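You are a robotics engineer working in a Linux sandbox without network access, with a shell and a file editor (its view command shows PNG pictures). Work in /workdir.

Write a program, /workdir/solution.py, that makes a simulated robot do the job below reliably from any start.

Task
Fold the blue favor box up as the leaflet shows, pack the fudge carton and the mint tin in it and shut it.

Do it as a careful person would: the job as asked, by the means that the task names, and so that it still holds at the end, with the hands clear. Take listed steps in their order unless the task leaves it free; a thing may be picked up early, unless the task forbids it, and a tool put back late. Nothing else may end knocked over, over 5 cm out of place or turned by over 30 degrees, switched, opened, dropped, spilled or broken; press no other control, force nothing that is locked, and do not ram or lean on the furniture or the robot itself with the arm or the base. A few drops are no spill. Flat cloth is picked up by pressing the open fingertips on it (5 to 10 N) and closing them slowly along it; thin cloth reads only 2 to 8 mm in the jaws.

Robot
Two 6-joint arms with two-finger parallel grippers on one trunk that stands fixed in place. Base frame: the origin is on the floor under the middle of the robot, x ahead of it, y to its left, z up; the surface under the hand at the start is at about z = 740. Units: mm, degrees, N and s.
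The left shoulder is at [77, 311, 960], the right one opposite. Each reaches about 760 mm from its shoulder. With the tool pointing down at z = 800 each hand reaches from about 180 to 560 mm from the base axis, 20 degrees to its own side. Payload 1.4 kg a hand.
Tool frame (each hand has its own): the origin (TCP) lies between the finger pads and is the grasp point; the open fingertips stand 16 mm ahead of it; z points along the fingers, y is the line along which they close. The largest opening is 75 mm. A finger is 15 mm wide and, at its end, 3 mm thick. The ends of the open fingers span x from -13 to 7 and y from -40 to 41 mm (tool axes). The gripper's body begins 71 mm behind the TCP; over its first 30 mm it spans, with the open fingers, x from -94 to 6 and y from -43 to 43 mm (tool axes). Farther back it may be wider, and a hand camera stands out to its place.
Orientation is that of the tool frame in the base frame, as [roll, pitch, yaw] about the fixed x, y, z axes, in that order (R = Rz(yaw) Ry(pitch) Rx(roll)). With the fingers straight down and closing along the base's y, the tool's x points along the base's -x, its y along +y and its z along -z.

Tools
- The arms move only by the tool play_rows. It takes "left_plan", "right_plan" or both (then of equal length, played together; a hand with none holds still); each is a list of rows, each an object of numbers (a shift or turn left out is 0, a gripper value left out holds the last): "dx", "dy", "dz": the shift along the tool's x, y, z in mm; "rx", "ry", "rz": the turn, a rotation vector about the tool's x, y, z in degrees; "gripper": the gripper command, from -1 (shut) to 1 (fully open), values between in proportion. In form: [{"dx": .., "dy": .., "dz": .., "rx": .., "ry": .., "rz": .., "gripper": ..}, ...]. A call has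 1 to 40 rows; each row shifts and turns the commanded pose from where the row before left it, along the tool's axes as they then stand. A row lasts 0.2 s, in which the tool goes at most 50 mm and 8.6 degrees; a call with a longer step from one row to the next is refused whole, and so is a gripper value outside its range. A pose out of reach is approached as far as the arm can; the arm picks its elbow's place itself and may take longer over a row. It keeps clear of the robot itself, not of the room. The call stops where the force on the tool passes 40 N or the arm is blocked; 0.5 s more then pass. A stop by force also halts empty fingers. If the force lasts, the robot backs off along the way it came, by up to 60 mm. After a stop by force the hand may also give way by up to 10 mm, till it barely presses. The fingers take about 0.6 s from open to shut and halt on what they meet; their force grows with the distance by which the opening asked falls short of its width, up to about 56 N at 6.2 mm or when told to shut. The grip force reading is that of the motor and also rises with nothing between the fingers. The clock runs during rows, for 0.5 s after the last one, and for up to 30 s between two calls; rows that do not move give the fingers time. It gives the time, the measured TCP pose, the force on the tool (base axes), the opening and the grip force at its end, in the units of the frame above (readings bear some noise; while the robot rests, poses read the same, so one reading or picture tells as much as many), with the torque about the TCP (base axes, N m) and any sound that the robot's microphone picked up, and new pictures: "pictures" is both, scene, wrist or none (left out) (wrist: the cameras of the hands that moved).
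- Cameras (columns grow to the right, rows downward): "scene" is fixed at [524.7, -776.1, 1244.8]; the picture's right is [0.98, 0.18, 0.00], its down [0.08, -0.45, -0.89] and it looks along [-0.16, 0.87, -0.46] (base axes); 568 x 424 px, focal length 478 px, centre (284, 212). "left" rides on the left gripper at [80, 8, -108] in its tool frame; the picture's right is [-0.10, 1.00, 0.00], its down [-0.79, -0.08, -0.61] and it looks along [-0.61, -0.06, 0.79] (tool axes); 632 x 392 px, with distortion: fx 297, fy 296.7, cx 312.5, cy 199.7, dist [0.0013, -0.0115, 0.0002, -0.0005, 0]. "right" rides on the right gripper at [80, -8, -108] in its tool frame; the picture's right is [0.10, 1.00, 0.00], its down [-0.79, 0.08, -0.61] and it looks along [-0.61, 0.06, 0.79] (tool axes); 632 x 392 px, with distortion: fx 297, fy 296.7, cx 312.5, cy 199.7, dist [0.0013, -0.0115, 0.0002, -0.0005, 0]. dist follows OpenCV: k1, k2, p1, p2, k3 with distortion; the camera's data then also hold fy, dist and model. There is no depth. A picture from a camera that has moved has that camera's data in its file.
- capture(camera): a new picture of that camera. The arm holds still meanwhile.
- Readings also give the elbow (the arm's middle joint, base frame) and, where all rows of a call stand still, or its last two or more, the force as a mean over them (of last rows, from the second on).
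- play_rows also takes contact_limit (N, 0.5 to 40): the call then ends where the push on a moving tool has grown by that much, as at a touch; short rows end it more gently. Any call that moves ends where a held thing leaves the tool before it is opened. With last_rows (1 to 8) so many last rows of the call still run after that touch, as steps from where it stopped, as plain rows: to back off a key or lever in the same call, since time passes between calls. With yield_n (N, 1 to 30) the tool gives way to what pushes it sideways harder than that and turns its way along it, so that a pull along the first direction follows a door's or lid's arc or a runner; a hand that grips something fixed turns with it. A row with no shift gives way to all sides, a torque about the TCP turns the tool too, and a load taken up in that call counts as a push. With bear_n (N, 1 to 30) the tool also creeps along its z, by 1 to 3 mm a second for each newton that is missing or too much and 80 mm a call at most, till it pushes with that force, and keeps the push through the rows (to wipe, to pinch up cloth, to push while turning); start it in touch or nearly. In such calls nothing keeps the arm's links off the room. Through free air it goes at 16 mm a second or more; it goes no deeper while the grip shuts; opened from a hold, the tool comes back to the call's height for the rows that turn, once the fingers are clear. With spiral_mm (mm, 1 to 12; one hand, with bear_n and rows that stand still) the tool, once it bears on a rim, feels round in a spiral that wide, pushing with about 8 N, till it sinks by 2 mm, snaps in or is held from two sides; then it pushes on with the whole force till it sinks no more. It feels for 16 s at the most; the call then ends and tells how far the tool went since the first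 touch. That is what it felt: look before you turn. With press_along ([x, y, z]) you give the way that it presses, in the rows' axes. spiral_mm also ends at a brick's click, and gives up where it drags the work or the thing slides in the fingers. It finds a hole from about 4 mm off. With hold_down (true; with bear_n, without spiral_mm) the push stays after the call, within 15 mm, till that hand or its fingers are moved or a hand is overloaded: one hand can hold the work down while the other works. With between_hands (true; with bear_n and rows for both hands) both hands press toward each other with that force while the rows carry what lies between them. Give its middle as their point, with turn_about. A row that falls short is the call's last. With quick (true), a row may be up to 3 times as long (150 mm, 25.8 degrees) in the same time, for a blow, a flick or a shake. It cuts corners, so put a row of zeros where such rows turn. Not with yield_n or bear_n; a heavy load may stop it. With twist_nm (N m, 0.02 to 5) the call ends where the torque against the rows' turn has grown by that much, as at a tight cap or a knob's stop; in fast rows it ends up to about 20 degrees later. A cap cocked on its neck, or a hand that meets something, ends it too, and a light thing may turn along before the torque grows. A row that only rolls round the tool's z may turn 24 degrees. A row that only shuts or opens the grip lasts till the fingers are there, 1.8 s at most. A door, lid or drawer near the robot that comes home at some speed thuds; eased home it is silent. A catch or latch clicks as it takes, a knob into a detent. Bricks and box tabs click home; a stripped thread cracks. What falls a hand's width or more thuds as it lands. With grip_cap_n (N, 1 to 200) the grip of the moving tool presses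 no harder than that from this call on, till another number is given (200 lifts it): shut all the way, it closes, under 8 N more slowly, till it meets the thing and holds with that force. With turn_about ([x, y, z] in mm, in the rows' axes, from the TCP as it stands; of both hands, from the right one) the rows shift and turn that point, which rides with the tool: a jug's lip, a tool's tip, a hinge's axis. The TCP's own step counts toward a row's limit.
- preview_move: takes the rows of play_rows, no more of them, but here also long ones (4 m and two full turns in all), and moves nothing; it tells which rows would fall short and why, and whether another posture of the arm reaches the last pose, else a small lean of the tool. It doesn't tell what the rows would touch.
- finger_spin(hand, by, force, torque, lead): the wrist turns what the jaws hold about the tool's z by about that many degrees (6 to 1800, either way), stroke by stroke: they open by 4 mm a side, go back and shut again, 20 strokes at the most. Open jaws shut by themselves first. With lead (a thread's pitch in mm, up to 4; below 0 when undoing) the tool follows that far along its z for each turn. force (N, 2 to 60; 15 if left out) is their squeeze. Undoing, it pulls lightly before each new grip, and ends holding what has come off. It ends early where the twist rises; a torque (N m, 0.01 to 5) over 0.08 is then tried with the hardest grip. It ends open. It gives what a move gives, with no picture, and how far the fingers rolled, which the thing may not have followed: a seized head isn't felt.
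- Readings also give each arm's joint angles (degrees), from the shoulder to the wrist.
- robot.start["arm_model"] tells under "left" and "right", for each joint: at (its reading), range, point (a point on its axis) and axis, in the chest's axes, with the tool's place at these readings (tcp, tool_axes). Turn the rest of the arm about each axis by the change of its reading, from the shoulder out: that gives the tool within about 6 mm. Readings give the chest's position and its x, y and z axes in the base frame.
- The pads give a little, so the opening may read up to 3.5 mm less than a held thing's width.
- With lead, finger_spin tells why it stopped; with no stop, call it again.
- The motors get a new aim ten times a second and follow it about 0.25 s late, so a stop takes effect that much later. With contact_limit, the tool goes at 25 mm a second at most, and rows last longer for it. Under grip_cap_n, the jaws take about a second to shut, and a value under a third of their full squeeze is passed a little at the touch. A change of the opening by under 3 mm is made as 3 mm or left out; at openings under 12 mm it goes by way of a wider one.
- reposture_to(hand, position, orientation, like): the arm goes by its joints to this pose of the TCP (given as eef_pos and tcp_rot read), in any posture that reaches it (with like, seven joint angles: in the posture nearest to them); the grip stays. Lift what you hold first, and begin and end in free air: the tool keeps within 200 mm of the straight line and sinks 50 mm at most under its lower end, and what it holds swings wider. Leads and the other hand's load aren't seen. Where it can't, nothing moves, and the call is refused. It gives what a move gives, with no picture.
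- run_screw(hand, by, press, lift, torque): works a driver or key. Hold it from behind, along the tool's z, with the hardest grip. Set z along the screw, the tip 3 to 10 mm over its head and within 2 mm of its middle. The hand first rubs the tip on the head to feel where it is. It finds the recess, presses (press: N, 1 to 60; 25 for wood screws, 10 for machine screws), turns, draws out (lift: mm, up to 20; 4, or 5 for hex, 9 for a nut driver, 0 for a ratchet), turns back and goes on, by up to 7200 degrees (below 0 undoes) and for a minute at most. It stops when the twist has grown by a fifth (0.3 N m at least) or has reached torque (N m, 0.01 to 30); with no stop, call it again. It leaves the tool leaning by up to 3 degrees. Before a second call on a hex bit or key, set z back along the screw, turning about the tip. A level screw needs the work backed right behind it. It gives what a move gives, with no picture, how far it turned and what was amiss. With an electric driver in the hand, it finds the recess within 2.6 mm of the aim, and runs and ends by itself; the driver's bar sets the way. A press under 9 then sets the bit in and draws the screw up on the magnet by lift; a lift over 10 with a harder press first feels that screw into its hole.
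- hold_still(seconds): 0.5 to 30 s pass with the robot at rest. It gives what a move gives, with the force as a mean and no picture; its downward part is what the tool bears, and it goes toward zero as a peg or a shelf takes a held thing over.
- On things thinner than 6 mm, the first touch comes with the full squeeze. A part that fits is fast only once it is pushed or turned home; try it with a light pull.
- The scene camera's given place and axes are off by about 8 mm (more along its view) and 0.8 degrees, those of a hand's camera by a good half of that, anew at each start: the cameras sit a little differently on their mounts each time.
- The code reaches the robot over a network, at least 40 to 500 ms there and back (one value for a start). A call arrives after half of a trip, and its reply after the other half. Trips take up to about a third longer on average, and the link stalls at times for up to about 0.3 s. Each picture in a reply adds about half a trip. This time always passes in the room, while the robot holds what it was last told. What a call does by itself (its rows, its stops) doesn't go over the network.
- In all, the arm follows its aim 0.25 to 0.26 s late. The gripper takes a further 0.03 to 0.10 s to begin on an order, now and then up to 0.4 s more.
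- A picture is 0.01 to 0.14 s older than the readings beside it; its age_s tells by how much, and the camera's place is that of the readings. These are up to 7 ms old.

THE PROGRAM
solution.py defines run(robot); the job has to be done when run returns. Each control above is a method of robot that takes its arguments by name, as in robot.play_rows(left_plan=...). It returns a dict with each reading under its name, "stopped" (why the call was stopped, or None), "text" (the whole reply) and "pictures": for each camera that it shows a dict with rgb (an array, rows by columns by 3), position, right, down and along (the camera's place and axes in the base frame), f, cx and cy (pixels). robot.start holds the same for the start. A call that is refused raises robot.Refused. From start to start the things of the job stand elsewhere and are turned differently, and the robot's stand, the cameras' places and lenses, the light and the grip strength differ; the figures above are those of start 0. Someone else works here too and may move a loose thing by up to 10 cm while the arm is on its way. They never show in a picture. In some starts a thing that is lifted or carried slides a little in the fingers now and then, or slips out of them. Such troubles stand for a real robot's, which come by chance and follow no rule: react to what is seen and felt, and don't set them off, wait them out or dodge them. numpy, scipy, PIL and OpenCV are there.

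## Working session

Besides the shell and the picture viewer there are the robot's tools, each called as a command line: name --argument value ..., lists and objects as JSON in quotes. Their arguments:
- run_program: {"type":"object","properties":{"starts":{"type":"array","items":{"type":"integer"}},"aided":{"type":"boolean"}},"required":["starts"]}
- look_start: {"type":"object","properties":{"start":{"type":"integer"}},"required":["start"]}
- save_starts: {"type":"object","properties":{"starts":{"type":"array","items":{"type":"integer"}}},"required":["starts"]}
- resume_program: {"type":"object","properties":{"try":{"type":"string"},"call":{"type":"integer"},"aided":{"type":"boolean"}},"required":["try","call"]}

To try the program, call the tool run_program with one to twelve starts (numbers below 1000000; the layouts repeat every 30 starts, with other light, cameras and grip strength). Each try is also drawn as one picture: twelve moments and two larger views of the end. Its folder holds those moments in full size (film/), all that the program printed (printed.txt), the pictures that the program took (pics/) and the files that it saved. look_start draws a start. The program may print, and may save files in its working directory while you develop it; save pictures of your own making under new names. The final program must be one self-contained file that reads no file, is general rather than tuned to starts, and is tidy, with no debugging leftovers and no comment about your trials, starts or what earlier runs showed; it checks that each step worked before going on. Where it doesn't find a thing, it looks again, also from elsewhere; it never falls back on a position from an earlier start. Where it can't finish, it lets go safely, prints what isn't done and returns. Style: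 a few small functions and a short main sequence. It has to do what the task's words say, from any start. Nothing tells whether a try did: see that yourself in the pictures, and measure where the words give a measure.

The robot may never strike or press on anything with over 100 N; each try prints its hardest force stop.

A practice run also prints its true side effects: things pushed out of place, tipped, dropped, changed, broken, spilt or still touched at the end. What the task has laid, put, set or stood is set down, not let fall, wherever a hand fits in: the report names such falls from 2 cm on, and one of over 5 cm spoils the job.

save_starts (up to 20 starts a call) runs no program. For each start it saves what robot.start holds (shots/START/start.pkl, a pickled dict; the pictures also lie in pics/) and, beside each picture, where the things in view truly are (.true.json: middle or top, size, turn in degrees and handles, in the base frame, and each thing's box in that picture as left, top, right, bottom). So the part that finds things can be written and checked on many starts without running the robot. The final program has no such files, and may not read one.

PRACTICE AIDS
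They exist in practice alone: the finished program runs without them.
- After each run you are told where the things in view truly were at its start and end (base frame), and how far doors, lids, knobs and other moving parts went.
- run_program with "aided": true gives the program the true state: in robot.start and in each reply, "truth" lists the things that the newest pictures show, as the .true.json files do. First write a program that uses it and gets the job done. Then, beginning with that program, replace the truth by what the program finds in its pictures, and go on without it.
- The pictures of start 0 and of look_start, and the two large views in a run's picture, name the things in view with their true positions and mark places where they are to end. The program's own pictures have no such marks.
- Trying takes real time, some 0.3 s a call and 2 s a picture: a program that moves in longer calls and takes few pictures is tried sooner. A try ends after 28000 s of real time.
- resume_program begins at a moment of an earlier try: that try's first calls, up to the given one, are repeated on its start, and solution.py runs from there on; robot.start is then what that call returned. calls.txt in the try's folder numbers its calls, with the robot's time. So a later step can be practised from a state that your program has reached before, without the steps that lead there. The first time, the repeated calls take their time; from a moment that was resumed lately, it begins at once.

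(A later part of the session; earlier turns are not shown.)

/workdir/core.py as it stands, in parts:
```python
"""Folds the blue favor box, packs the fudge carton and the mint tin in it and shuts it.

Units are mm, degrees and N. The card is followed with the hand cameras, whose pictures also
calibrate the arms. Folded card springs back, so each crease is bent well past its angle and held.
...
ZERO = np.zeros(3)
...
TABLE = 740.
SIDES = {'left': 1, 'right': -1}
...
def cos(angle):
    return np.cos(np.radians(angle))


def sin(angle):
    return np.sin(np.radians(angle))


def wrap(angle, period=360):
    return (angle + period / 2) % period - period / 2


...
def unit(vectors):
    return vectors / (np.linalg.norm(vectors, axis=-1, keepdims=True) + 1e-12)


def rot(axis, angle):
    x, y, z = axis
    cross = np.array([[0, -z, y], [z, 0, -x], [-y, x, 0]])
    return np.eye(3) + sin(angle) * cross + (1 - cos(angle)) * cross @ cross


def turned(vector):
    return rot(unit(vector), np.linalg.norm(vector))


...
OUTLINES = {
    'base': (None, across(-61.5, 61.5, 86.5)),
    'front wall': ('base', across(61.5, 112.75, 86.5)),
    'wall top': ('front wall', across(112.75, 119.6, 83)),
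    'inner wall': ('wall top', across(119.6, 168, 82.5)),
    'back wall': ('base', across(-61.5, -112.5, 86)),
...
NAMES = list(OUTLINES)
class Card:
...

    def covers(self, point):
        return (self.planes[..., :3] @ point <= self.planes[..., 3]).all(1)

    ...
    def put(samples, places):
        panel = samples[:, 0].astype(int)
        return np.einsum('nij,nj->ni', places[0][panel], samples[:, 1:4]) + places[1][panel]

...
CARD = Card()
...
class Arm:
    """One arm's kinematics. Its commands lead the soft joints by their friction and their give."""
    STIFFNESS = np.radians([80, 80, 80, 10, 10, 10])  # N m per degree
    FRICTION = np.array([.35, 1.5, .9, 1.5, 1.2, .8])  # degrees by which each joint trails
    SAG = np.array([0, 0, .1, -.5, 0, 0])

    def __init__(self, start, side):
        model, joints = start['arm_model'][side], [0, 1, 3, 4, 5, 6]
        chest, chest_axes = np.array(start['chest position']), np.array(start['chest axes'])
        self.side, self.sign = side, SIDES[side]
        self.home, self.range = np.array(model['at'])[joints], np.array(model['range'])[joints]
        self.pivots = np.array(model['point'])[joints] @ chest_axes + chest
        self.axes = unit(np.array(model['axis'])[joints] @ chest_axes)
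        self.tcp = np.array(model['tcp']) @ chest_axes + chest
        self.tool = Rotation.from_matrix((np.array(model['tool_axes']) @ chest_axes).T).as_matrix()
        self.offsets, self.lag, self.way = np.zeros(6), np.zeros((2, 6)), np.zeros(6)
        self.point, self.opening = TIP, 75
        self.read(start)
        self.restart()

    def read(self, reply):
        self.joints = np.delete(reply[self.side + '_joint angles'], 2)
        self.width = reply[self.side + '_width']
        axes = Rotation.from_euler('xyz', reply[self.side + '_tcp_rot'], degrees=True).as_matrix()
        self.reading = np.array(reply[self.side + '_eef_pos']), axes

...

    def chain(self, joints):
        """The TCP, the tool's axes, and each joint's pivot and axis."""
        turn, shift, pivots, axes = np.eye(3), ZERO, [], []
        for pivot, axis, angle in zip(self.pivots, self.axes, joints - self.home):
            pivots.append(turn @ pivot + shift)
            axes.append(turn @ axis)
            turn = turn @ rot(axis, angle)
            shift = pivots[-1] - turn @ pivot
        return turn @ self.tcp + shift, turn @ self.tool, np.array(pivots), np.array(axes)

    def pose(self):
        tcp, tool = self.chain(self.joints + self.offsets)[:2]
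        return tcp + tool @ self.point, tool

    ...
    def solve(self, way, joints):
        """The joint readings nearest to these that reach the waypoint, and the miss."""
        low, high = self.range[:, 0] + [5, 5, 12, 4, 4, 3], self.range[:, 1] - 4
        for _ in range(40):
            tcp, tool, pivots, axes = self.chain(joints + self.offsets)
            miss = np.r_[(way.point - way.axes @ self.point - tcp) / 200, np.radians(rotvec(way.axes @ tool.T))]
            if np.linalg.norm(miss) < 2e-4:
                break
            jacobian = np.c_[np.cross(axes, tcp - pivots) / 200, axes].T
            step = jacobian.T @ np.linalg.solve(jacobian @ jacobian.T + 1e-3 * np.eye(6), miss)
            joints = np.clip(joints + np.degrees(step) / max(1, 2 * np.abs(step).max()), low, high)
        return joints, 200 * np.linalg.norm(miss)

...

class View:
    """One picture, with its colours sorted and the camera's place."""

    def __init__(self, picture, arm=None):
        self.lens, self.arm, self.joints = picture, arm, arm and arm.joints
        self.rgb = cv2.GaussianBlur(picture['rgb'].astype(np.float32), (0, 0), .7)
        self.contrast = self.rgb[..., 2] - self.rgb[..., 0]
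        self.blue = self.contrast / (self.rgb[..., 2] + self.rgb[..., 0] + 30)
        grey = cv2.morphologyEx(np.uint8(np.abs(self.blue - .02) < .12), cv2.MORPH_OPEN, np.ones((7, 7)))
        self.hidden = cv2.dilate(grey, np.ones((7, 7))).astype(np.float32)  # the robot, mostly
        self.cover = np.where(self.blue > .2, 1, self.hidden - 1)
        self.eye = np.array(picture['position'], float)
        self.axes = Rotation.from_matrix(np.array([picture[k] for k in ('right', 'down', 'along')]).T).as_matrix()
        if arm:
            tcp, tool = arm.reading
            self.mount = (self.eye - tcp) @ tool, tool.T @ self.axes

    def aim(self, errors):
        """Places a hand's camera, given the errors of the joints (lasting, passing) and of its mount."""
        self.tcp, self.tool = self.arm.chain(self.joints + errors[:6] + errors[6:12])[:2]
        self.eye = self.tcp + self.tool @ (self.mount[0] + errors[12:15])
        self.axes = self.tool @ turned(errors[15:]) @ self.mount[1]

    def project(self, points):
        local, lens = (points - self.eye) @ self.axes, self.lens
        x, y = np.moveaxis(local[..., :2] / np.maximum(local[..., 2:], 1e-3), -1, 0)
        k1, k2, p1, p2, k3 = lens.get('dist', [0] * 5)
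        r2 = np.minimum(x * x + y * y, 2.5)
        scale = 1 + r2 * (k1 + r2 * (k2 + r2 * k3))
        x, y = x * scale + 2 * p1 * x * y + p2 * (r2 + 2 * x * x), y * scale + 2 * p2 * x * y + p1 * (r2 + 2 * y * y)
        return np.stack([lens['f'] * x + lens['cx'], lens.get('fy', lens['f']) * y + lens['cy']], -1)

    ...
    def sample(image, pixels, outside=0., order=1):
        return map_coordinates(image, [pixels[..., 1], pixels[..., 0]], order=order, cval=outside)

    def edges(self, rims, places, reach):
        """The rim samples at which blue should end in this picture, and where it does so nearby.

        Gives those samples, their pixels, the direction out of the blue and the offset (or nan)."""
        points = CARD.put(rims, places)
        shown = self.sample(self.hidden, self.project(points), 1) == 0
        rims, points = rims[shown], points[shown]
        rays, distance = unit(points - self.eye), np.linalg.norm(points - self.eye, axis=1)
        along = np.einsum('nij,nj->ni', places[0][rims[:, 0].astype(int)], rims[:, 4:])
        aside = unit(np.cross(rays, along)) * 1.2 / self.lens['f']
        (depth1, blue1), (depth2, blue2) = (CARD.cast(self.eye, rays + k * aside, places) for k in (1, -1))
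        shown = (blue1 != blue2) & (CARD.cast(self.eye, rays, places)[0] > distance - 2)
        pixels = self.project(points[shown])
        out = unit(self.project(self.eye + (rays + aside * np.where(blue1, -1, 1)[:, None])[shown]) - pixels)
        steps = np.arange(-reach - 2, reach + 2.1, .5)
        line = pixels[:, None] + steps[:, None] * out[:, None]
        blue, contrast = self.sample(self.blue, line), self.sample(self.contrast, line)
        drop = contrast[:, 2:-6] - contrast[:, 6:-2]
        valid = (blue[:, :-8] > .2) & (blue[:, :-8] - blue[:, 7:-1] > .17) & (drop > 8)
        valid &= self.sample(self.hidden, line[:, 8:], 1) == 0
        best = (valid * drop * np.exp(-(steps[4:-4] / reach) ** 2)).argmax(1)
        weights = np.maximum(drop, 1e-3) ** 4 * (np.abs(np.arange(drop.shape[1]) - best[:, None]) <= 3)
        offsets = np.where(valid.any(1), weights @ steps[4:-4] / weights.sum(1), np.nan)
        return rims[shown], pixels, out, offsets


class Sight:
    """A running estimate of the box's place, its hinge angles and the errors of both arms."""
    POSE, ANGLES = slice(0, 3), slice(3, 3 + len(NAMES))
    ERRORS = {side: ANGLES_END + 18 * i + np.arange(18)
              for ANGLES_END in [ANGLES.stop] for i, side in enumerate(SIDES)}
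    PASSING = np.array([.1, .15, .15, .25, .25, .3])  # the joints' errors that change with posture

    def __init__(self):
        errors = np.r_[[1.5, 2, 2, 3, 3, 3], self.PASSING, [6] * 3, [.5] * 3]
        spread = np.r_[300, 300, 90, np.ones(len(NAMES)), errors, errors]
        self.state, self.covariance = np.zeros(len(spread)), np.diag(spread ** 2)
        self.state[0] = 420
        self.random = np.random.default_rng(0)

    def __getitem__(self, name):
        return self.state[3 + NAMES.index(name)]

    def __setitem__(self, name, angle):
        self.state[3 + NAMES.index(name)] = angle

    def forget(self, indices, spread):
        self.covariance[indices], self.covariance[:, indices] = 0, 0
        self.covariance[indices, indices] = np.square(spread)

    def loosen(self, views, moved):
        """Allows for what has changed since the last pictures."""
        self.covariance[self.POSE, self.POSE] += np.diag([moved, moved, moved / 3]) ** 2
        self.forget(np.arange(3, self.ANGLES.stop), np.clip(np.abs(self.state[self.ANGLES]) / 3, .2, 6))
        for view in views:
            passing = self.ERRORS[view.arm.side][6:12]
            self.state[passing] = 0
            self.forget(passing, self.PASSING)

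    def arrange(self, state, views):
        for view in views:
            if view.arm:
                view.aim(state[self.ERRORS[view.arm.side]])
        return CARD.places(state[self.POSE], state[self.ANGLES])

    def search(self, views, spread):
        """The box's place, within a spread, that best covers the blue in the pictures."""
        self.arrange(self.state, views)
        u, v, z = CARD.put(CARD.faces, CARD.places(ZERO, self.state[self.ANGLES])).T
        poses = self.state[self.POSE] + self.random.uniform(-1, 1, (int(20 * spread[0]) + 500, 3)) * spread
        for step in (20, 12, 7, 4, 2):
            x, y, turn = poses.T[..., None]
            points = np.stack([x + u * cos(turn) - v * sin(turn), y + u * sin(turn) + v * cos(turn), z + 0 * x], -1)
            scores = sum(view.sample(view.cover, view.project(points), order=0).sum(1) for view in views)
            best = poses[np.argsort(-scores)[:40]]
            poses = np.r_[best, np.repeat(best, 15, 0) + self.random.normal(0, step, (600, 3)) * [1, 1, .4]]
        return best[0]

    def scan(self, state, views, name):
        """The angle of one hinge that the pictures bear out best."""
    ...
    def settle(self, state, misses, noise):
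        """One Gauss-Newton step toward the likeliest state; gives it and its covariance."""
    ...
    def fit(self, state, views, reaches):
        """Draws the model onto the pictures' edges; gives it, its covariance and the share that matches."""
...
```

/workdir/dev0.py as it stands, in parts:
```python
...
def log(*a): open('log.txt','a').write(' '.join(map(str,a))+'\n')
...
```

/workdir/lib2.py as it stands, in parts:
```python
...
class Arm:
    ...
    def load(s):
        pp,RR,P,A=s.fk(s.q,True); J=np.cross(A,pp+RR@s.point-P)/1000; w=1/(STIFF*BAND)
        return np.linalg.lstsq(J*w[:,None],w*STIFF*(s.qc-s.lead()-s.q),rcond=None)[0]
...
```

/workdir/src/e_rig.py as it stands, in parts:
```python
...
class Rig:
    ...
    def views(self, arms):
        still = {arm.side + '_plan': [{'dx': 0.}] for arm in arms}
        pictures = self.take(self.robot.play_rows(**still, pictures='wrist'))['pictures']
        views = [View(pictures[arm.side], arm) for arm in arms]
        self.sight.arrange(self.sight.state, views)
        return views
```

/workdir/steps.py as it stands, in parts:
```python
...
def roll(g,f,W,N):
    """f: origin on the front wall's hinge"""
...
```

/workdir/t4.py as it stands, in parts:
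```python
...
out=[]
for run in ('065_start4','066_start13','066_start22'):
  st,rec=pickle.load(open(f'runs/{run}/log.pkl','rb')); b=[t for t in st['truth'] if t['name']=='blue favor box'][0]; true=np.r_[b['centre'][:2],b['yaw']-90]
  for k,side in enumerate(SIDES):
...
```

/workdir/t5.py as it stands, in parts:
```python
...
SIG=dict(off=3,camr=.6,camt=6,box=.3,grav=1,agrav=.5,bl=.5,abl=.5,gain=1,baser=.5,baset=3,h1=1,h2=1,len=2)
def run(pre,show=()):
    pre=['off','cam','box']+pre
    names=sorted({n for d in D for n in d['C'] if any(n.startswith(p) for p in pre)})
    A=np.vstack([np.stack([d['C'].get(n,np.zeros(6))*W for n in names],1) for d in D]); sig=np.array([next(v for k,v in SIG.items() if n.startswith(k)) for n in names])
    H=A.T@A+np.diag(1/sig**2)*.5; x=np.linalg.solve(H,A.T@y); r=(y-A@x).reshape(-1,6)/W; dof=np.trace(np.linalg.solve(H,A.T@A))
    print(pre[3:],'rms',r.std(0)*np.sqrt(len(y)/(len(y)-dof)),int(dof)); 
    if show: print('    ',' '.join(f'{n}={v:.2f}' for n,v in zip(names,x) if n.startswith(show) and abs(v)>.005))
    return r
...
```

```bash
cd /workdir && cat > t6.py <<'E'
exec(open('t5.py').read().split("if __name__")[0])
SIG['baset']=10; SIG['wr']=3; SIG['lin']=10
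for d in D:
    A=AR[d['run'],d['side']]; p,R,P,Ax=A.chain(d['q']); k=d['run'][-2:]+d['side'][0]
    for j in range(3):
        d['C'][f'wr{j}.{k}']=np.r_[0,0,0,np.eye(3)[j]]
        for i in range(3): d['C'][f'lin{j}{i}.{k}']=np.r_[np.eye(3)[j]*(p-[400,0,850])[i]/300,0,0,0]
run(['baset']); run(['baset','wr']); run(['baset','lin']); run(['baset','bl','grav']);run(['baset','bl','grav','len']);run(['baset','bl','grav','h1']);run(['baset','bl','grav','h2']);run(['baset','bl','grav','gain']);run(['baset','bl','grav','agrav']);run(['baset','bl','grav','baser']);run(['baset','bl','grav','abl'])
r=run(['baset','bl','grav'],('baset','off','bl','grav'))
print(np.median([d['g'] for d in D],0),np.std([d['g'] for d in D],0))
E
python3 t6.py
```

```text
['baset'] rms [1.47 1.23 1.42 0.33 0.3  0.31] 83
['baset', 'wr'] rms [1.34 1.26 1.3  0.31 0.26 0.28] 101
['baset', 'lin'] rms [1.05 0.99 0.8  0.35 0.3  0.32] 135
['baset', 'bl', 'grav'] rms [1.12 0.98 1.4  0.32 0.26 0.26] 93
['baset', 'bl', 'grav', 'len'] rms [1.01 0.94 1.29 0.33 0.27 0.26] 109
['baset', 'bl', 'grav', 'h1'] rms [1.07 1.   1.34 0.3  0.27 0.23] 151
['baset', 'bl', 'grav', 'h2'] rms [1.07 1.02 1.34 0.31 0.27 0.24] 162
['baset', 'bl', 'grav', 'gain'] rms [1.09 0.96 1.34 0.3  0.27 0.23] 126
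['baset', 'bl', 'grav', 'agrav'] rms [1.11 0.98 1.35 0.3  0.27 0.26] 111
['baset', 'bl', 'grav', 'baser'] rms [1.04 1.06 0.98 0.26 0.23 0.23] 103
['baset', 'bl', 'grav', 'abl'] rms [1.07 0.97 1.37 0.33 0.27 0.25] 123
['baset', 'bl', 'grav'] rms [1.12 0.98 1.4  0.32 0.26 0.26] 93
     baset0.13l=-13.42 baset0.13r=-11.94 baset0.22l=3.96 baset0.22r=13.30 baset0.t4l=10.82 baset0.t4r=-5.52 baset1.13l=-1.38 baset1.13r=0.45 baset1.22l=-1.66 baset1.22r=0.08 baset1.t4l=-5.10 baset1.t4r=-2.30 baset2.13l=0.53 baset2.13r=1.69 baset2.22l=-2.82 baset2.22r=2.43 baset2.t4l=-0.80 baset2.t4r=4.91 bl1=-0.16 bl2=-0.07 bl3=-0.01 bl4=-0.08 bl5=-0.07 bl6=-0.07 grav2=0.07 grav3=0.18 grav4=0.37 grav5=0.27 off1.13r=0.07 off1.22l=-0.24 off1.22r=-0.80 off1.t4l=-0.13 off1.t4r=1.23 off2.13l=-1.04 off2.13r=-0.93 off2.22l=-1.39 off2.22r=-0.32 off2.t4l=-0.44 off2.t4r=-0.14 off3.13l=-0.51 off3.13r=-0.15 off3.22l=-0.18 off3.22r=0.06 off3.t4l=-0.41 off3.t4r=-0.99 off4.13l=-2.87 off4.13r=-3.67 off4.22l=0.02 off4.22r=1.95 off4.t4l=2.05 off4.t4r=-2.46 off5.13l=0.52 off5.13r=0.12 off5.22l=-0.29 off5.22r=-1.44 off5.t4l=1.41 off5.t4r=1.89 off6.13l=-0.68 off6.13r=-3.47 off6.22l=-2.27 off6.22r=1.87 off6.t4l=-2.48 off6.t4r=-0.64
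[ 0.    8.7   5.12  0.46  0.14 -0.  ] [0.   2.43 0.43 0.43 0.21 0.  ]
```

```bash
cd /workdir
cat > t7.py <<'E'
exec(open('t5.py').read().split("if __name__")[0])
SIG['baset']=8
pre=['off','cam','box','base','bl','grav']
names=sorted({n for d in D for n in d['C'] if any(n.startswith(p) for p in pre)})
A=np.vstack([np.stack([d['C'].get(n,np.zeros(6))*W for n in names],1) for d in D]); sig=np.array([next(v for k,v in sorted(SIG.items(),reverse=True) if n.startswith(k)) for n in names])
H=A.T@A+np.diag(1/sig**2); x=dict(zip(names,np.linalg.solve(H,A.T@y))); sd=dict(zip(names,np.sqrt(np.diag(np.linalg.inv(H)))))
ims=[]
for r in runs:
  for s in SIDES:
    k=r[-2:]+s[0]; d=[d for d in D if d['run']==r and d['side']==s]; ct=np.array([x[f'camt{j}.{k}'] for j in range(3)]); cr=np.array([x[f'camr{j}.{k}'] for j in range(3)])
    print(k,ct,cr,np.array([sd[f'camt{j}.{k}'] for j in range(3)]),d[0]['mount'][0])
    v=View(d[0]['lens']); v.eye=d[0]['mount'][0]+ct; v.axes=turned(cr)@d[0]['mount'][1]
    im=np.max([e['lens']['rgb'] for e in d],0)[...,::-1]; row=[]
    for sy in (-1,1):
        p=v.project(np.array([[6.5,38.7*sy,16],[7,37.5*sy,6],[7,37.5*sy,-4],[-7,37.5*sy,16]])); c=p[0].astype(int)-[20,12]; w=cv2.resize(im[c[1]:c[1]+50,c[0]:c[0]+40].copy(),None,fx=6,fy=6,interpolation=cv2.INTER_CUBIC)
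        for q in p: cv2.circle(w,tuple(((q-c+.5)*6).astype(int)),3,(0,0,255),-1)
        row.append(w)
    ims.append(np.hstack(row))
cv2.imwrite('v/m.png',np.vstack([np.hstack(ims[0::2]),np.hstack(ims[1::2])]))
E
python3 t7.py
```

```text
t4l [ 5.21 -1.48 -0.94] [-0.17 -0.26  0.13] [0.69 1.36 0.95] [  79.58    8.13 -108.84]
t4r [ 6.87  0.14 -5.82] [ 0.23 -0.45 -0.04] [0.46 1.32 0.83] [  79.81   -8.11 -107.81]
13l [-3.1   1.16 -0.7 ] [-0.42 -0.82 -0.  ] [0.63 1.35 0.85] [  79.75    7.83 -108.35]
13r [ 4.81  1.04 -9.16] [-0.28 -0.15 -0.14] [0.55 1.35 0.81] [  80.09   -8.01 -107.72]
22l [-1.45  3.37 -2.51] [-0.13 -0.25  0.01] [0.7  1.36 0.93] [  79.2     7.97 -108.72]
22r [ 0.85 -4.72 -1.72] [ 0.01 -0.08  0.18] [0.46 1.31 0.73] [  79.59   -7.61 -107.66]
```

View /workdir/v/m.png

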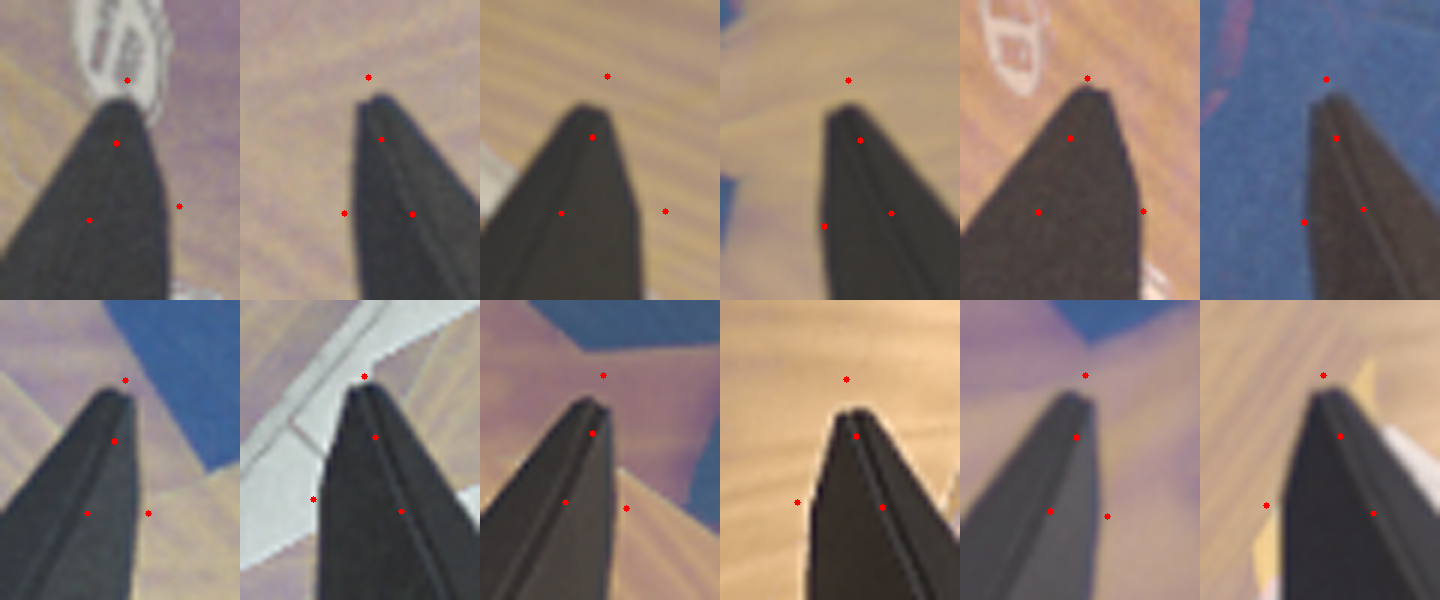

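```bash
cd /workdir && cat >> t7.py <<'E'
from scipy.optimize import least_squares
def tip(value,pixel):
    corner=np.round(pixel).astype(int)-[25,25]
    window=cv2.resize(value[corner[1]:corner[1]+60,corner[0]:corner[0]+50],None,fx=4,fy=4,interpolation=cv2.INTER_CUBIC)
    dark=window<(np.percentile(window,5)+np.median(window[:60]))/2
    labels,stats=cv2.connectedComponentsWithStats(np.uint8(dark))[1:3]
    rows,cols=np.nonzero(labels==1+stats[1:,4].argmax())
    return corner+(np.array([cols[rows<rows.min()+6].mean(),rows.min()-.5])+.5)/4-.5
M=[]
for r in runs:
  for s in SIDES:
    k=r[-2:]+s[0]; d=[d for d in D if d['run']==r and d['side']==s]; ct=np.array([x[f'camt{j}.{k}'] for j in range(3)]); cr=np.array([x[f'camr{j}.{k}'] for j in range(3)])
    v=View(d[0]['lens']); v.eye=d[0]['mount'][0]+ct; v.axes=turned(cr)@d[0]['mount'][1]
    p=v.project(np.array([[6,-39.5,15.5],[6,39.5,15.5]]))
    T=np.array([[tip(np.max([e['lens']['rgb'] for e in d[i:i+4]],(0,3)).astype(np.float32),q) for q in p] for i in (0,4,8,12)])
    print(k,(np.median(T,0)-p).ravel(),T.std(0).ravel()); M.append((v,np.median(T,0)))
s=least_squares(lambda a:np.concatenate([(v.project(np.array([[a[0],a[2]-a[1],15.5],[a[0],a[2]+a[1],15.5]]))-t).ravel() for v,t in M]),[6,39,0]); print(s.x,s.fun.reshape(6,4))
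E
python3 t7.py | tail -13
```

```text
22r [ 0.85 -4.72 -1.72] [ 0.01 -0.08  0.18] [0.46 1.31 0.73] [  79.59   -7.61 -107.66]
t4l [0.08 1.4  0.35 1.63] [0.08 0.12 0.08 0.11]
t4r [-0.96  0.07 -0.99 -0.51] [0.06 0.11 0.16 0.  ]
13l [-2.05  3.13 -1.86  2.76] [0.06 0.11 0.03 0.11]
13r [-1.24  2.51  0.21  3.73] [0.04 0.11 0.1  0.12]
22l [ 1.73 -0.44 -0.34  1.24] [0.03 0.   0.11 0.  ]
22r [-0.59  1.47 -0.35  0.43] [0.09 0.12 0.08 0.11]
[ 5.16 39.63 -0.27] [[-0.41  0.05 -0.75 -0.13]
 [ 0.27  1.29  0.32  1.84]
 [ 1.74 -1.57  1.46 -1.16]
 [ 0.56 -1.13 -0.86 -2.4 ]
 [-2.03  1.96 -0.03  0.34]
 [-0.15 -0.02 -0.39  0.97]]
```

```bash
cd /workdir && cat > t8.py <<'E'
import pickle,json,glob
exec(open('core.py').read())
T=[];C=[]
for i in range(30):
    st=pickle.load(open(f'shots/{i}/start.pkl','rb'))
    for side in SIDES:
        v=View(st['pictures'][side])
        for t in json.load(open(f'shots/{i}/pics/000_{side}.true.json'))['things']:
            if t['name'] in('mint tin','fudge carton'):
                b=t['box']; g=np.mgrid[-80:80,-80:80].astype(float); 
                c=np.array([(b[0]+b[2])/2-v.lens['cx'],(b[1]+b[3])/2-v.lens['cy'],v.lens['f']]); d=v.axes@c; p=v.eye+d*(752-v.eye[2])/d[2]
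                P=np.stack([p[0]-g[0],p[1]-g[1],0*g[0]+758],-1); px=v.project(P).astype(np.float32)
                im=cv2.remap(v.lens['rgb'],px[...,0],px[...,1],cv2.INTER_CUBIC)[...,::-1].copy(); cv2.putText(im,f'{i}{side[0]}',(2,12),0,.45,(0,0,255))
                (T if t['name']=='mint tin' else C).append(im)
A=T[:24]+C[:36]; A+=[A[0]*0]*(60-len(A)); print(len(T),len(C))
cv2.imwrite('v/m.png',np.vstack([np.hstack(A[i:i+12]) for i in range(0,60,12)]))
E
python3 t8.py
```

```text
Traceback (most recent call last):
  File "/workdir/t8.py", line 10, in <module>
    b=t['box']; g=np.mgrid[-80:80,-80:80].astype(float);
      ~^^^^^^^
KeyError: 'box'
```

View /workdir/v/m.png

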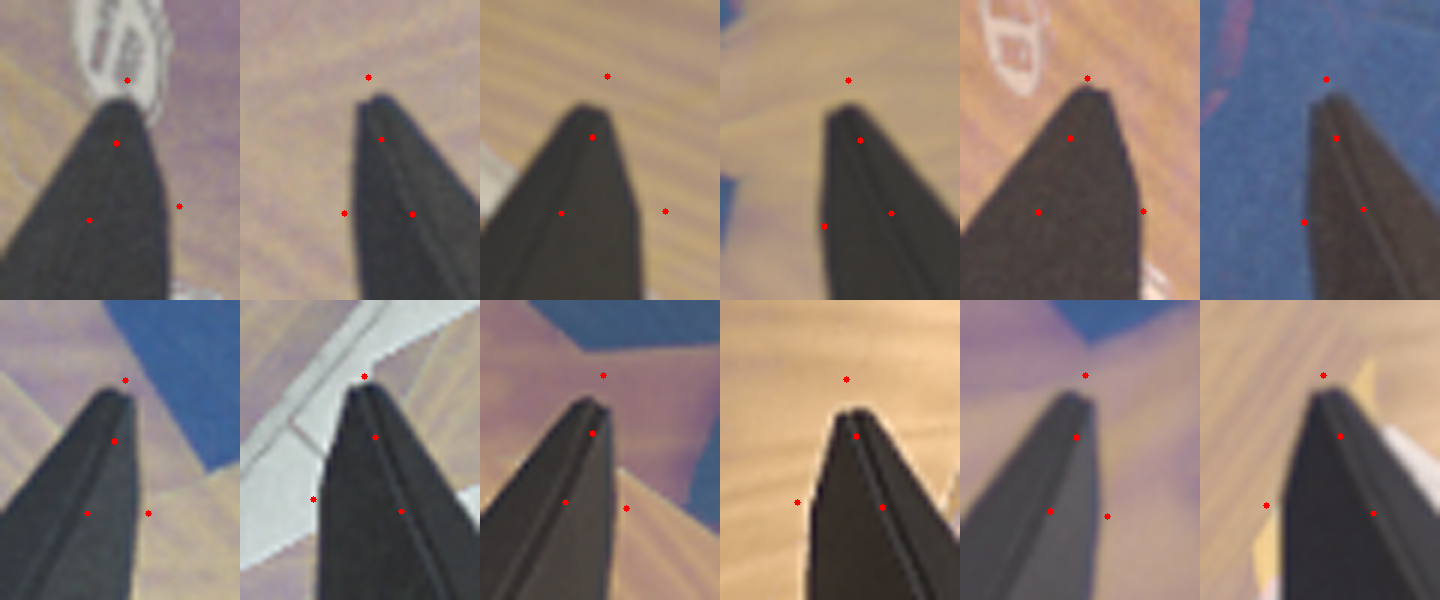

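```bash
cd /workdir && sed -i "s/if t\['name'\] in('mint tin','fudge carton'):/if t['name'] in('mint tin','fudge carton') and 'box' in t:/" t8.py && python3 t8.py
```

```text
41 50
```

View /workdir/v/m.png

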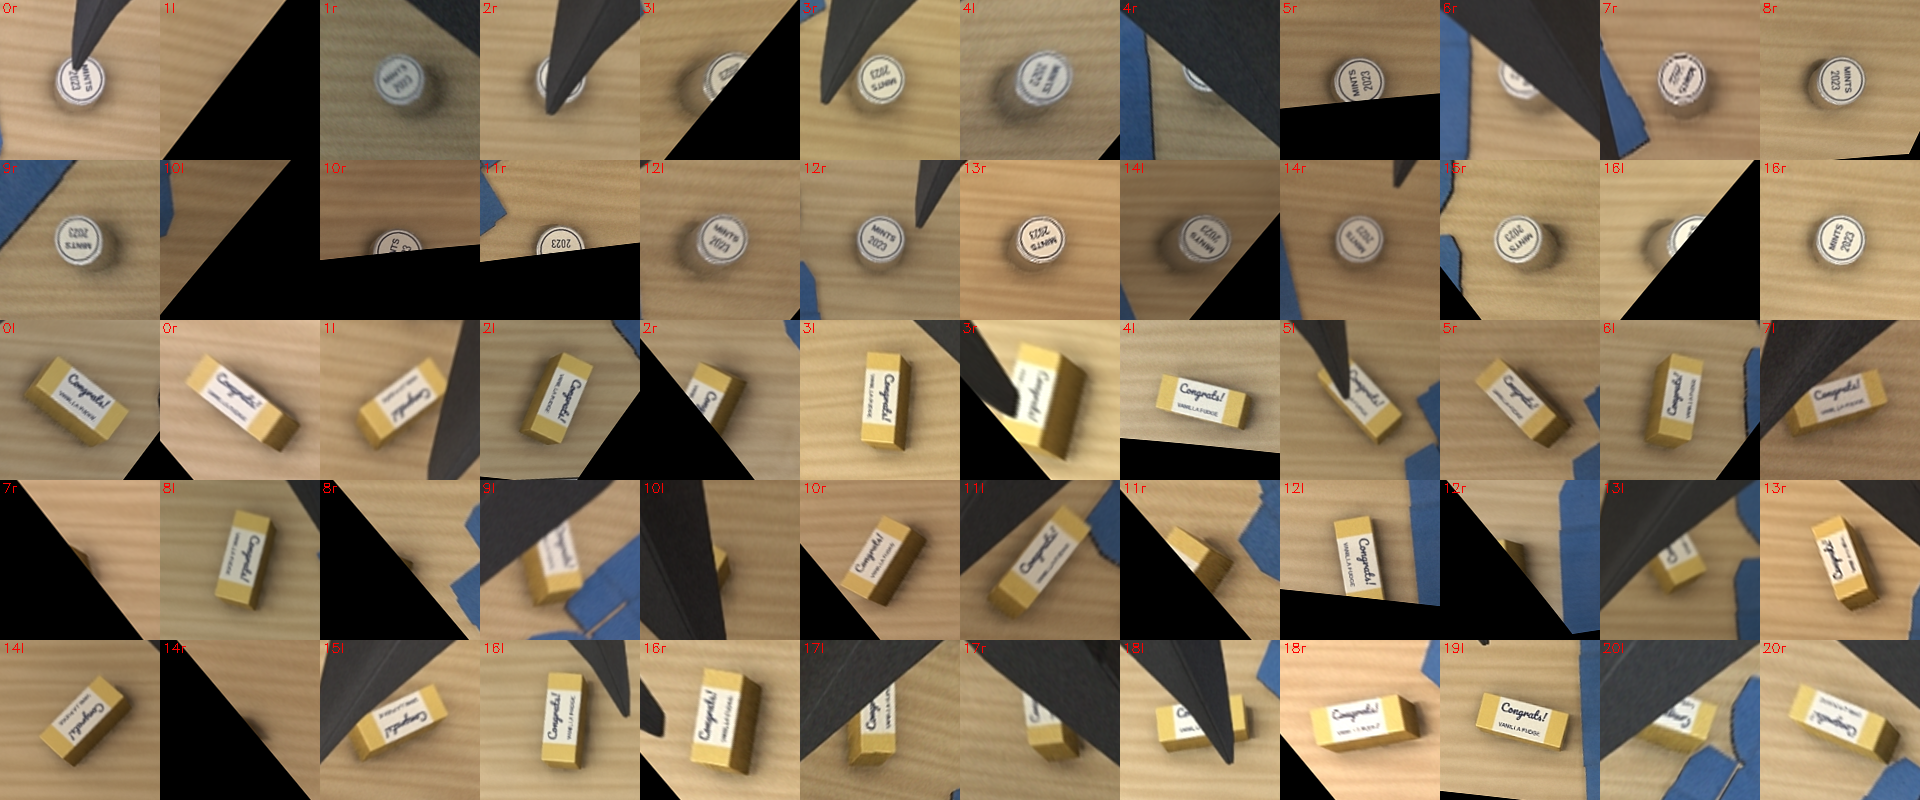

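```bash
cd /workdir && python3 - <<'E'
s=open('src/c_arm.py').read()
s=s.replace('''    SAG = np.array([0, 0, .1, -.5, 0, 0])
''','''    SAG = np.array([0, 0, .1, -.5, 0, 0])
    BACKLASH = np.array([.15, .06, .03, .08, .08, .06])
''')
s=s.replace('self.offsets, self.lag, self.way = np.zeros(6), np.zeros((2, 6)), np.zeros(6)','self.errors, self.lag, self.way = np.zeros(12), np.zeros((2, 6)), np.zeros(6)')
s=s.replace('''    def chain(self, joints):
        """The TCP, the tool's axes, and each joint's pivot and axis."""
        turn, shift, pivots, axes = np.eye(3), ZERO, [], []
        for pivot, axis, angle in zip(self.pivots, self.axes, joints - self.home):
''','''    def chain(self, joints, errors=np.zeros(12)):
        """The TCP, the tool's axes and each joint's pivot and axis, given the joints' and the foot's errors."""
        turn, pivots, axes = turned(errors[9:]), [], []
        shift = errors[6:9] + self.pivots[0] - turn @ self.pivots[0]
        for pivot, axis, angle in zip(self.pivots, self.axes, joints + errors[:6] - self.home):
''')
s=s.replace('''        tcp, tool = self.chain(self.joints + self.offsets)[:2]
''','''        tcp, tool = self.chain(self.joints - self.BACKLASH * self.way, self.errors)[:2]
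''')
s=s.replace('self.chain(joints + self.offsets)','self.chain(joints - self.BACKLASH * self.way, self.errors)')
open('src/c_arm.py','w').write(s)

s=open('src/d_sight.py').read()
s=s.replace("self.lens, self.arm, self.joints = picture, arm, arm and arm.joints","self.lens, self.arm, self.joints = picture, arm, arm.joints - arm.BACKLASH * arm.way")
s=s.replace("def __init__(self, picture, arm=None):","def __init__(self, picture, arm):")
i=s.index("        self.eye = np.array(picture['position'], float)"); j=s.index("    def project(")
s=s[:i]+'''        axes = Rotation.from_matrix(np.array([picture[k] for k in ('right', 'down', 'along')]).T).as_matrix()
        tcp, tool = arm.reading
        self.mount = (picture['position'] - tcp) @ tool, tool.T @ axes

    def aim(self, errors):
        """Places the camera, given the errors of the arm and of the camera's mount."""
        self.tcp, self.tool = self.arm.chain(self.joints, errors[:12])[:2]
        self.eye = self.tcp + self.tool @ (self.mount[0] + errors[12:15])
        self.axes = self.tool @ turned(errors[15:]) @ self.mount[1]

'''+s[j:]
s=s.replace('''        return rims[shown], pixels, out, offsets
''','''        return rims[shown], pixels, out, offsets

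    def find(self, name, top=TABLE + 18):
        """The middle and heading of the tin or the carton, known by its pale label, or None."""
        grid = np.stack(np.meshgrid(np.arange(180, 700, 1.5), np.arange(-660, 660, 1.5), [top]), -1)[:, :, 0]
        pixels = self.project(grid)
        blue, light = self.sample(self.blue, pixels, 1), self.sample(self.rgb.max(2), pixels)
        found, disc = [], cv2.getStructuringElement(cv2.MORPH_ELLIPSE, (7, 7))
        for level in np.arange(-.26, 0, .03):
            pale = (blue > level) & (blue < .18) & (light > .6 * np.median(light[blue < -.1]))
            pale = binary_fill_holes(cv2.morphologyEx(np.uint8(pale), cv2.MORPH_CLOSE, disc[1:-1, 1:-1]))
            pale = cv2.morphologyEx(np.uint8(pale), cv2.MORPH_OPEN, disc)
            for contour in cv2.findContours(pale, cv2.RETR_EXTERNAL, cv2.CHAIN_APPROX_NONE)[0]:
                middle, size, angle = cv2.minAreaRect(contour)
                angle += 90 * (size[0] < size[1])
                ends = middle + np.outer([-25, -22, 22, 25], [cos(angle), sin(angle)])
                yellow = self.sample(blue, ends).max() < -.27
                shape = 1.5 * (max(size) + 1), 1.5 * (min(size) + 1), 100 * cv2.contourArea(contour) / (np.prod(size) + 1)
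                misfit = np.abs(np.subtract(shape, LABELS[name])) @ [1, 1, .5]
                if misfit < 16 and (yellow or name == 'mint tin'):
                    found.append((misfit, *(grid[0, 0, :2] + 1.5 * np.array(middle)), angle))
        return np.array(min(found)[1:]) if found else None
''')
s=s.replace('''class View:
''','''LABELS = {'mint tin': (50, 50, 78), 'fudge carton': (55, 36, 95)}  # length, width, per cent of that rectangle


class View:
''')
i=s.index("class Sight:"); j=s.index("    def __getitem__")
s=s[:i]+'''class Sight:
    """A running estimate of the box's place, its hinge angles and the errors of both arms."""
    POSE, ANGLES = slice(0, 3), slice(3, 3 + len(NAMES))
    # For each arm: the errors of its joints, foot and camera mount, then what the posture adds to the joints'.
    ERRORS = dict(zip(SIDES, ANGLES.stop + np.arange(48).reshape(2, 24)))
    LASTING = [1, 1.2, 1.2, 3, 1.5, 2.5, 10, 3, 3, .5, .8, .1, 5, 4, 6, .4, .4, .4]
    PASSING = [.1, .12, .12, .25, .25, .3]

    def __init__(self):
        spread = np.r_[300, 300, 90, np.ones(len(NAMES)), (self.LASTING + self.PASSING) * 2]
        self.state, self.covariance = np.zeros(len(spread)), np.diag(spread ** 2)
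        self.random = np.random.default_rng(0)

'''+s[j:]
s=s.replace("self.ERRORS[view.arm.side][6:12]","self.ERRORS[view.arm.side][18:]")
s=s.replace('''    def arrange(self, state, views):
        for view in views:
            if view.arm:
                view.aim(state[self.ERRORS[view.arm.side]])
''','''    def errors(self, state, arm):
        errors = state[self.ERRORS[arm.side]]
        return np.r_[errors[:6] + errors[18:], errors[6:18]]

    def arrange(self, state, views):
        for view in views:
            view.aim(self.errors(state, view.arm))
''')
s=s.replace('''    def search(self, views, spread):
        """The box's place, within a spread, that best covers the blue in the pictures."""
''','''    def search(self, views, around, spread):
        """The state whose place of the box, within a spread, best covers the blue in the pictures."""
''')
s=s.replace("poses = self.state[self.POSE] + self.random.uniform(-1, 1, (int(20 * spread[0]) + 500, 3)) * spread","poses = around + self.random.uniform(-1, 1, (20 * spread[0] + 500, 3)) * spread")
s=s.replace("        return best[0]\n","        return np.r_[best[0], self.state[3:]]\n")
s+='''
    def guesses(self, views):
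        """States from which to start a fit, in rounds that trust the last estimate less and less."""
        yield [self.state, self.search(views, self.state[self.POSE], (40, 40, 12))]
        yield [self.search(views, (430, 0, turn), (200, 350, 30)) for turn in range(0, 360, 60)]

    def observe(self, views, moved, folded=()):
        """Updates the estimate from pictures; folded names the hinges whose angles are in doubt."""
        self.loosen(views, moved)
        for guesses in self.guesses(views):
            state = max((self.fit(guess, views, (24, 14, 8, 4)) for guess in guesses), key=lambda fit: fit[2])[0]
            for name in folded:
                self[name] = state[3 + NAMES.index(name)] = self.scan(state, views, name)
                self.forget([3 + NAMES.index(name)], 6)
            if np.abs(state - self.state)[self.POSE].max() > 25:
                self.state[self.POSE] = state[self.POSE]
                self.forget([0, 1, 2], [30, 30, 10])
            state, covariance, self.match = self.fit(state, views, (8, 4, 3))
            if self.match > .45:
                self.state, self.covariance = state, covariance
                return True
        return False

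    def sight_fingers(self, views):
        """Calibrates a camera's mount by the open fingertips, which stay dark in all of its pictures."""
        view, light = views[0], np.max([view.rgb for view in views], axis=(0, 3))

        def tips(state):
            self.arrange(state, [view])
            return view.project(view.tcp + np.array([[5.2, -39.6, 15.5], [5.2, 39.6, 15.5]]) @ view.tool.T)
        seen = []
        for left, top in np.round(tips(self.state) - 25).astype(int):
            window = cv2.resize(light[top:top + 60, left:left + 50], None, fx=4, fy=4, interpolation=cv2.INTER_CUBIC)
            dark = window < (np.percentile(window, 5) + np.median(window[:60])) / 2
            labels, stats = cv2.connectedComponentsWithStats(np.uint8(dark))[1:3]
            rows, columns = np.nonzero(labels == 1 + stats[1:, cv2.CC_STAT_AREA].argmax())
            seen.append((left - .4 + columns[rows < rows.min() + 6].mean() / 4, top - .5 + rows.min() / 4))
        state = self.state
        for noise in (20, 5, 1, .4):
            state, covariance = self.settle(state, lambda trial: (tips(trial) - seen).ravel(), noise)
        self.state, self.covariance = state, covariance
'''
open('src/d_sight.py','w').write(s)
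E
cat src/a_base.py src/b_card.py src/c_arm.py src/d_sight.py > core.py
cat > t8.py <<'E'
import pickle,json,glob,time
exec(open('t3.py').read().split("if __name__")[0])
n=0
for i in range(30):
    st=pickle.load(open(f'shots/{i}/start.pkl','rb')); o=f'{i}'
    for side in SIDES:
        A=Arm(st,side); v=View(st['pictures'][side],A); v.aim(np.zeros(18)); T={t['name']:t for t in json.load(open(f'shots/{i}/pics/000_{side}.true.json'))['things']}
        for name in LABELS:
            t0=time.time(); f=v.find(name); t=T.get(name)
            if f is None: o+=f' {side[0]}{name[0]}-' if t else ''
            elif not t: o+=f' {side[0]}{name[0]} FALSE {f}'
            else: o+=f" {side[0]}{name[0]}({np.hypot(*(f[:2]-t['centre'][:2])):.0f}"+(f",{wrap(f[2]-t['yaw'],180):.0f})" if name[0]=='f' else ')')
    print(o,end=' | ')
print(time.time()-t0)
for run in ('065_start4','066_start13','066_start22'):
  st,rec=pickle.load(open(f'runs/{run}/log.pkl','rb')); T={t['name']:t for t in st['truth']}; b=T['blue favor box']; true=np.r_[b['centre'][:2],b['yaw']-90]; S=Sight(); V=[]
  for k,side in enumerate(SIDES):
    A=Arm(st,side); V.append([])
    for e in rec:
        if side in e['r']['pictures']: A.read(e['r']); A.way=e['way'][k]; V[-1].append(View(e['r']['pictures'][side],A))
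    S.sight_fingers(V[-1][:3])
  inn=[];t0=time.time();F={n:[] for n in LABELS}
  for v in [v for p in zip(*V) for v in p]:
    S.arrange(S.state,[v]); loc=lambda:(v.tcp-[*S.state[:2],0])@rot(Z,S.state[2]); e0=loc(); ok=S.observe([v],0); S.arrange(S.state,[v]); inn.append(np.linalg.norm(loc()-e0) if ok else -1)
    for n in LABELS:
        f=v.find(n)
        if f is not None: F[n].append(np.hypot(*(f[:2]-T[n]['centre'][:2]-S.state[:2]+true[:2])))
  print(run,S.state[:3]-true,np.round(inn,1),time.time()-t0,{k:np.round(v) for k,v in F.items()})
E
python3 t8.py
```

```text
0 lm- lf(7,-3) rm(6) rf- | 1 lm- lf(20,-5) rm(19) rf- | 2 lm- lf(19,4) rm- rf- | 3 lm- lf(21,7) rm(14) rf- | 4 lm(53) lf(18,4) rm- rf- | 5 lm(543) lf- rm(13) rf(35,2) | 6 lm- lf(31,3) rm- rf- | 7 lm(609) lf(11,-1) rm(29) rf- | 8 lm- lf(10,-0) rm(5) rf- | 9 lm(383) lf- rm(12) rf- | 10 lm- lf- rm- rf(65,-2) | 11 lm- lf- rm- rf- | 12 lm(9) lf- rm(8) rf- | 13 lm- lf- rm(31) rf(57,-3) | 14 lm(11) lf(30,0) rm(16) rf- | 15 lm(542) lf(14,-3) rm(9) rf- | 16 lm- lf(21,2) rm(7) rf(37,-2) | 17 lm(601) lf- rm(10) rf- | 18 lm- lf- rm(14) rf- | 19 lm(552) lf(3,2) rm- rf- | 20 lm- lf- rm- rf- | 21 lm- lf(14,-2) rm(22) rf- | 22 lm(10) lf(13,3) rm(32) rf- | 23 lm- lf- rm(18) rf(12,-2) | 24 lm- lf(15,2) rm(23) rf- | 25 lm- lf(3,-1) rm(23) rf- | 26 lm- lf- rm(7) rf- | 27 lm- lf(27,1) rm(24) rf- | 28 lm- lf- rm- rf- | 29 lm(42) lf- rm(28) rf- | 0.09495306015014648
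065_start4 [-2.54  2.58  0.01] [443.5   8.2   1.    9.7   4.5   1.4   2.2   0.7   0.5   1.3   1.9   2.5   1.    2.    1.1   2.2   1.    1.2   0.9   1.4   0.9   1.9   0.2   1.1   1.5   1.    0.6   1.1   1.    0.8   1.    1.4] 19.910432815551758 {'mint tin': array([  3.,   6.,   4.,   2.,   2.,   2., 554.,   3., 578., 546.,   2., 403.,   1.,   2.,   3.,   3.,   6.,   2.,   3.]), 'fudge carton': array([1.])}
066_start13 [  9.11  -0.24 179.95] [-1.  56.3 22.2  7.3 -1.  -1.   3.4  7.5  0.9  1.4  1.7  2.1  0.6 -1.  -1.   1.3  1.   2.  -1.  -1.   1.6  0.4 -1.  -1.   1.1  0.8  2.4 -1.   1.9  0.8  1.1  1.2] 35.56928586959839 {'mint tin': array([ 46.,   4.,  13.,   4.,   5.,   6.,  10.,  14.,   4.,   3.,   3., 234.]), 'fudge carton': array([27.,  4.,  3.,  1.,  1.,  1.,  1.,  1.,  0.,  1.,  3.,  1.,  1.,  5.,  0.,  5.,  1.,  1.,  2.])}
066_start22 [-7.63  1.55 -0.03] [353.5   7.8   1.2   2.6   1.1   1.5   0.9   2.7   0.3   2.8   0.9   2.6   2.4   3.3   1.6   0.7   0.6   1.1   0.6   0.7   1.3   2.2   1.    1.6   0.9   1.7   0.3   2.6   0.5   1.8   0.8   1.3] 21.547423362731934 {'mint tin': array([  6.,   4.,   1., 232., 637., 638.,   2., 635.,   1.,   4.,   2., 168.,   1.,   3.,   1.,   2., 148.]), 'fudge carton': array([1.])}
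```

```bash
cd /workdir && python3 - <<'E'
s=open('src/b_card.py').read()
i=s.index("    def __init__(self):"); j=s.index("    def covers(")
s=s[:i]+'''    def __init__(self):
        self.planes = np.tile([0, 0, 1, 1.5], (len(NAMES), 8, 1))
        self.planes[:, 1, 2] = -1
        edges = []
        for i, (_, corners) in enumerate(OUTLINES.values()):
            ends = np.c_[corners, np.zeros(len(corners))]
            for k, (a, b) in enumerate(zip(np.roll(ends, 1, 0), ends), 2):
                out = unit(np.cross(b - a, Z))
                out *= np.sign(out @ (a - ends.mean(0)))
                self.planes[i, k] = *out, out @ a
                edges.append((i, k, a, b, out))
        self.hinges = [(a, np.cross(Z, out)) for _, k, a, _, out in edges if k == 2]
        self.blue, rims = np.ones((len(NAMES), 8), bool), []
        for i, k, a, b, out in edges:
            self.blue[i, k] = self.covers((a + b) / 2 + out).any()  # cut edges show the brown core
            slit = not self.blue[i, k] and self.covers((a + b) / 2 + 4 * out).any()
            count = 0 if slit else int(np.linalg.norm(b - a) / 7)
            rims += [(i, *(a + (b - a) * (j + .5) / count + z * Z), *unit(b - a))
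                     for j in range(count) for z in (-1.5, 1.5)]
        self.rims = np.array(rims)
        self.faces = np.array([(i, u, v, 0.) for u in range(-266, 172, 16) for v in range(-132, 133, 22)
                               for i in np.flatnonzero(self.covers([u, v, 0]))])

'''+s[j:]
open('src/b_card.py','w').write(s)
E
cat src/a_base.py src/b_card.py src/c_arm.py src/d_sight.py > core.py
cat > t9.py <<'E'
import pickle,json,glob,time
exec(open('t3.py').read().split("if __name__")[0])
R={};Q=[];ims=[]
for run in ('065_start4','066_start13','066_start22'):
  st,rec=pickle.load(open(f'runs/{run}/log.pkl','rb')); T={t['name']:t for t in st['truth']}; b=T['blue favor box']; true=np.r_[b['centre'][:2],b['yaw']-90]; S=Sight(); V=[]; S.state[:3]=true; S.forget([0,1,2],[5,5,1])
  for k,side in enumerate(SIDES):
    A=Arm(st,side); V.append([])
    for e in rec:
        if side in e['r']['pictures']: A.read(e['r']); A.way=e['way'][k]; V[-1].append(View(e['r']['pictures'][side],A))
    S.sight_fingers(V[-1][:3])
  for v in [v for p in zip(*V) for v in p]:
    S.observe([v],0); Q.append(S.match); pl=S.arrange(S.state,[v]); r,p,o,off=v.edges(CARD.rims,pl,3)
    P=CARD.put(r,pl); n=np.cross(r[:,4:],Z)
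    for a,b_,c,d,e in zip(r,n,P,o,off):
        if np.isfinite(e):
            i=int(a[0]); k=np.argmin(np.abs(CARD.planes[i,2:,:3]@[a[1],a[2],0]-CARD.planes[i,2:,3])); N=pl[0][i]@CARD.planes[i,k+2,:3]; s=(v.project(c+N)-v.project(c))@d
            R.setdefault((NAMES[i].replace('left ','').replace('right ',''),int(k)),[]).append((e/s,a[3]))
    f=v.find('mint tin')
    if f is not None and np.hypot(*(f[:2]-T['mint tin']['centre'][:2]))>50:
        q=v.project(np.r_[f[:2],758]).astype(int); im=cv2.copyMakeBorder(v.lens['rgb'][...,::-1],60,60,60,60,0)[q[1]:q[1]+120,q[0]:q[0]+120]; ims.append(im); print('false',f)
print(np.percentile(Q,[0,5,25,50,100]))
for k,v in sorted(R.items()):
    v=np.array(v); print(k,len(v),'top %.2f'%np.median(v[v[:,1]>0,0]),'bottom %.2f'%np.median(v[v[:,1]<0,0]) if (v[:,1]<0).any() else '')
cv2.imwrite('v/m.png',np.hstack(ims))
E
python3 t9.py
```

```text
false [330.87 271.2   70.82]
false [583.5  312.75  90.  ]
false [199.5   17.25  90.  ]
false [ 651.51 -284.21   80.54]
false [440.88 226.41 126.87]
false [442.76 228.39 126.03]
false [446.54 226.13  38.66]
false [ 451.5  -294.75  180.  ]
[0.71 0.76 0.83 0.86 0.92]
('back ear', 2) 827 top 0.02 bottom -0.51
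('back ear', 3) 321 top -0.12 bottom -0.52
('back ear', 4) 847 top 0.17 bottom -0.23
('back wall', 2) 44 top 0.31 bottom -0.15
('base', 1) 1 top 0.05 
('base', 3) 1 top 0.97 
('front ear', 2) 585 top 0.16 bottom 0.07
('front ear', 3) 229 top -0.40 bottom -0.81
('front ear', 4) 776 top -0.10 bottom -0.36
('front wall', 2) 50 top 1.19 bottom 0.57
('inner wall', 1) 301 top -0.20 bottom -0.17
('inner wall', 2) 716 top 0.01 
('inner wall', 3) 334 top 0.30 bottom -0.53
('lid', 1) 61 top 1.30 bottom 1.35
('lid', 2) 49 top 1.01 bottom -0.01
('lid', 3) 32 top 1.20 bottom 0.77
('lid flap', 0) 6 top -2.43 
('lid flap', 1) 245 top -0.13 bottom -0.71
('lid flap', 2) 409 top -0.15 bottom -0.31
('lid flap', 3) 130 top -0.53 bottom -1.08
('lid wing', 0) 6 top -2.80 
('lid wing', 1) 502 top -1.18 bottom -1.13
('lid wing', 2) 482 top -0.22 bottom -0.78
('lid wing', 3) 374 top -0.20 bottom -0.88
('lid wing', 4) 520 top -0.72 bottom -1.73
('lid wing', 5) 568 top 0.29 bottom -0.43
('side', 1) 4 top 0.74 
('side', 2) 2687 top 0.13 bottom -0.21
('side', 3) 13 top 1.03 
('tab', 0) 221 top -1.66 
('tab', 2) 308 top -0.38 
```

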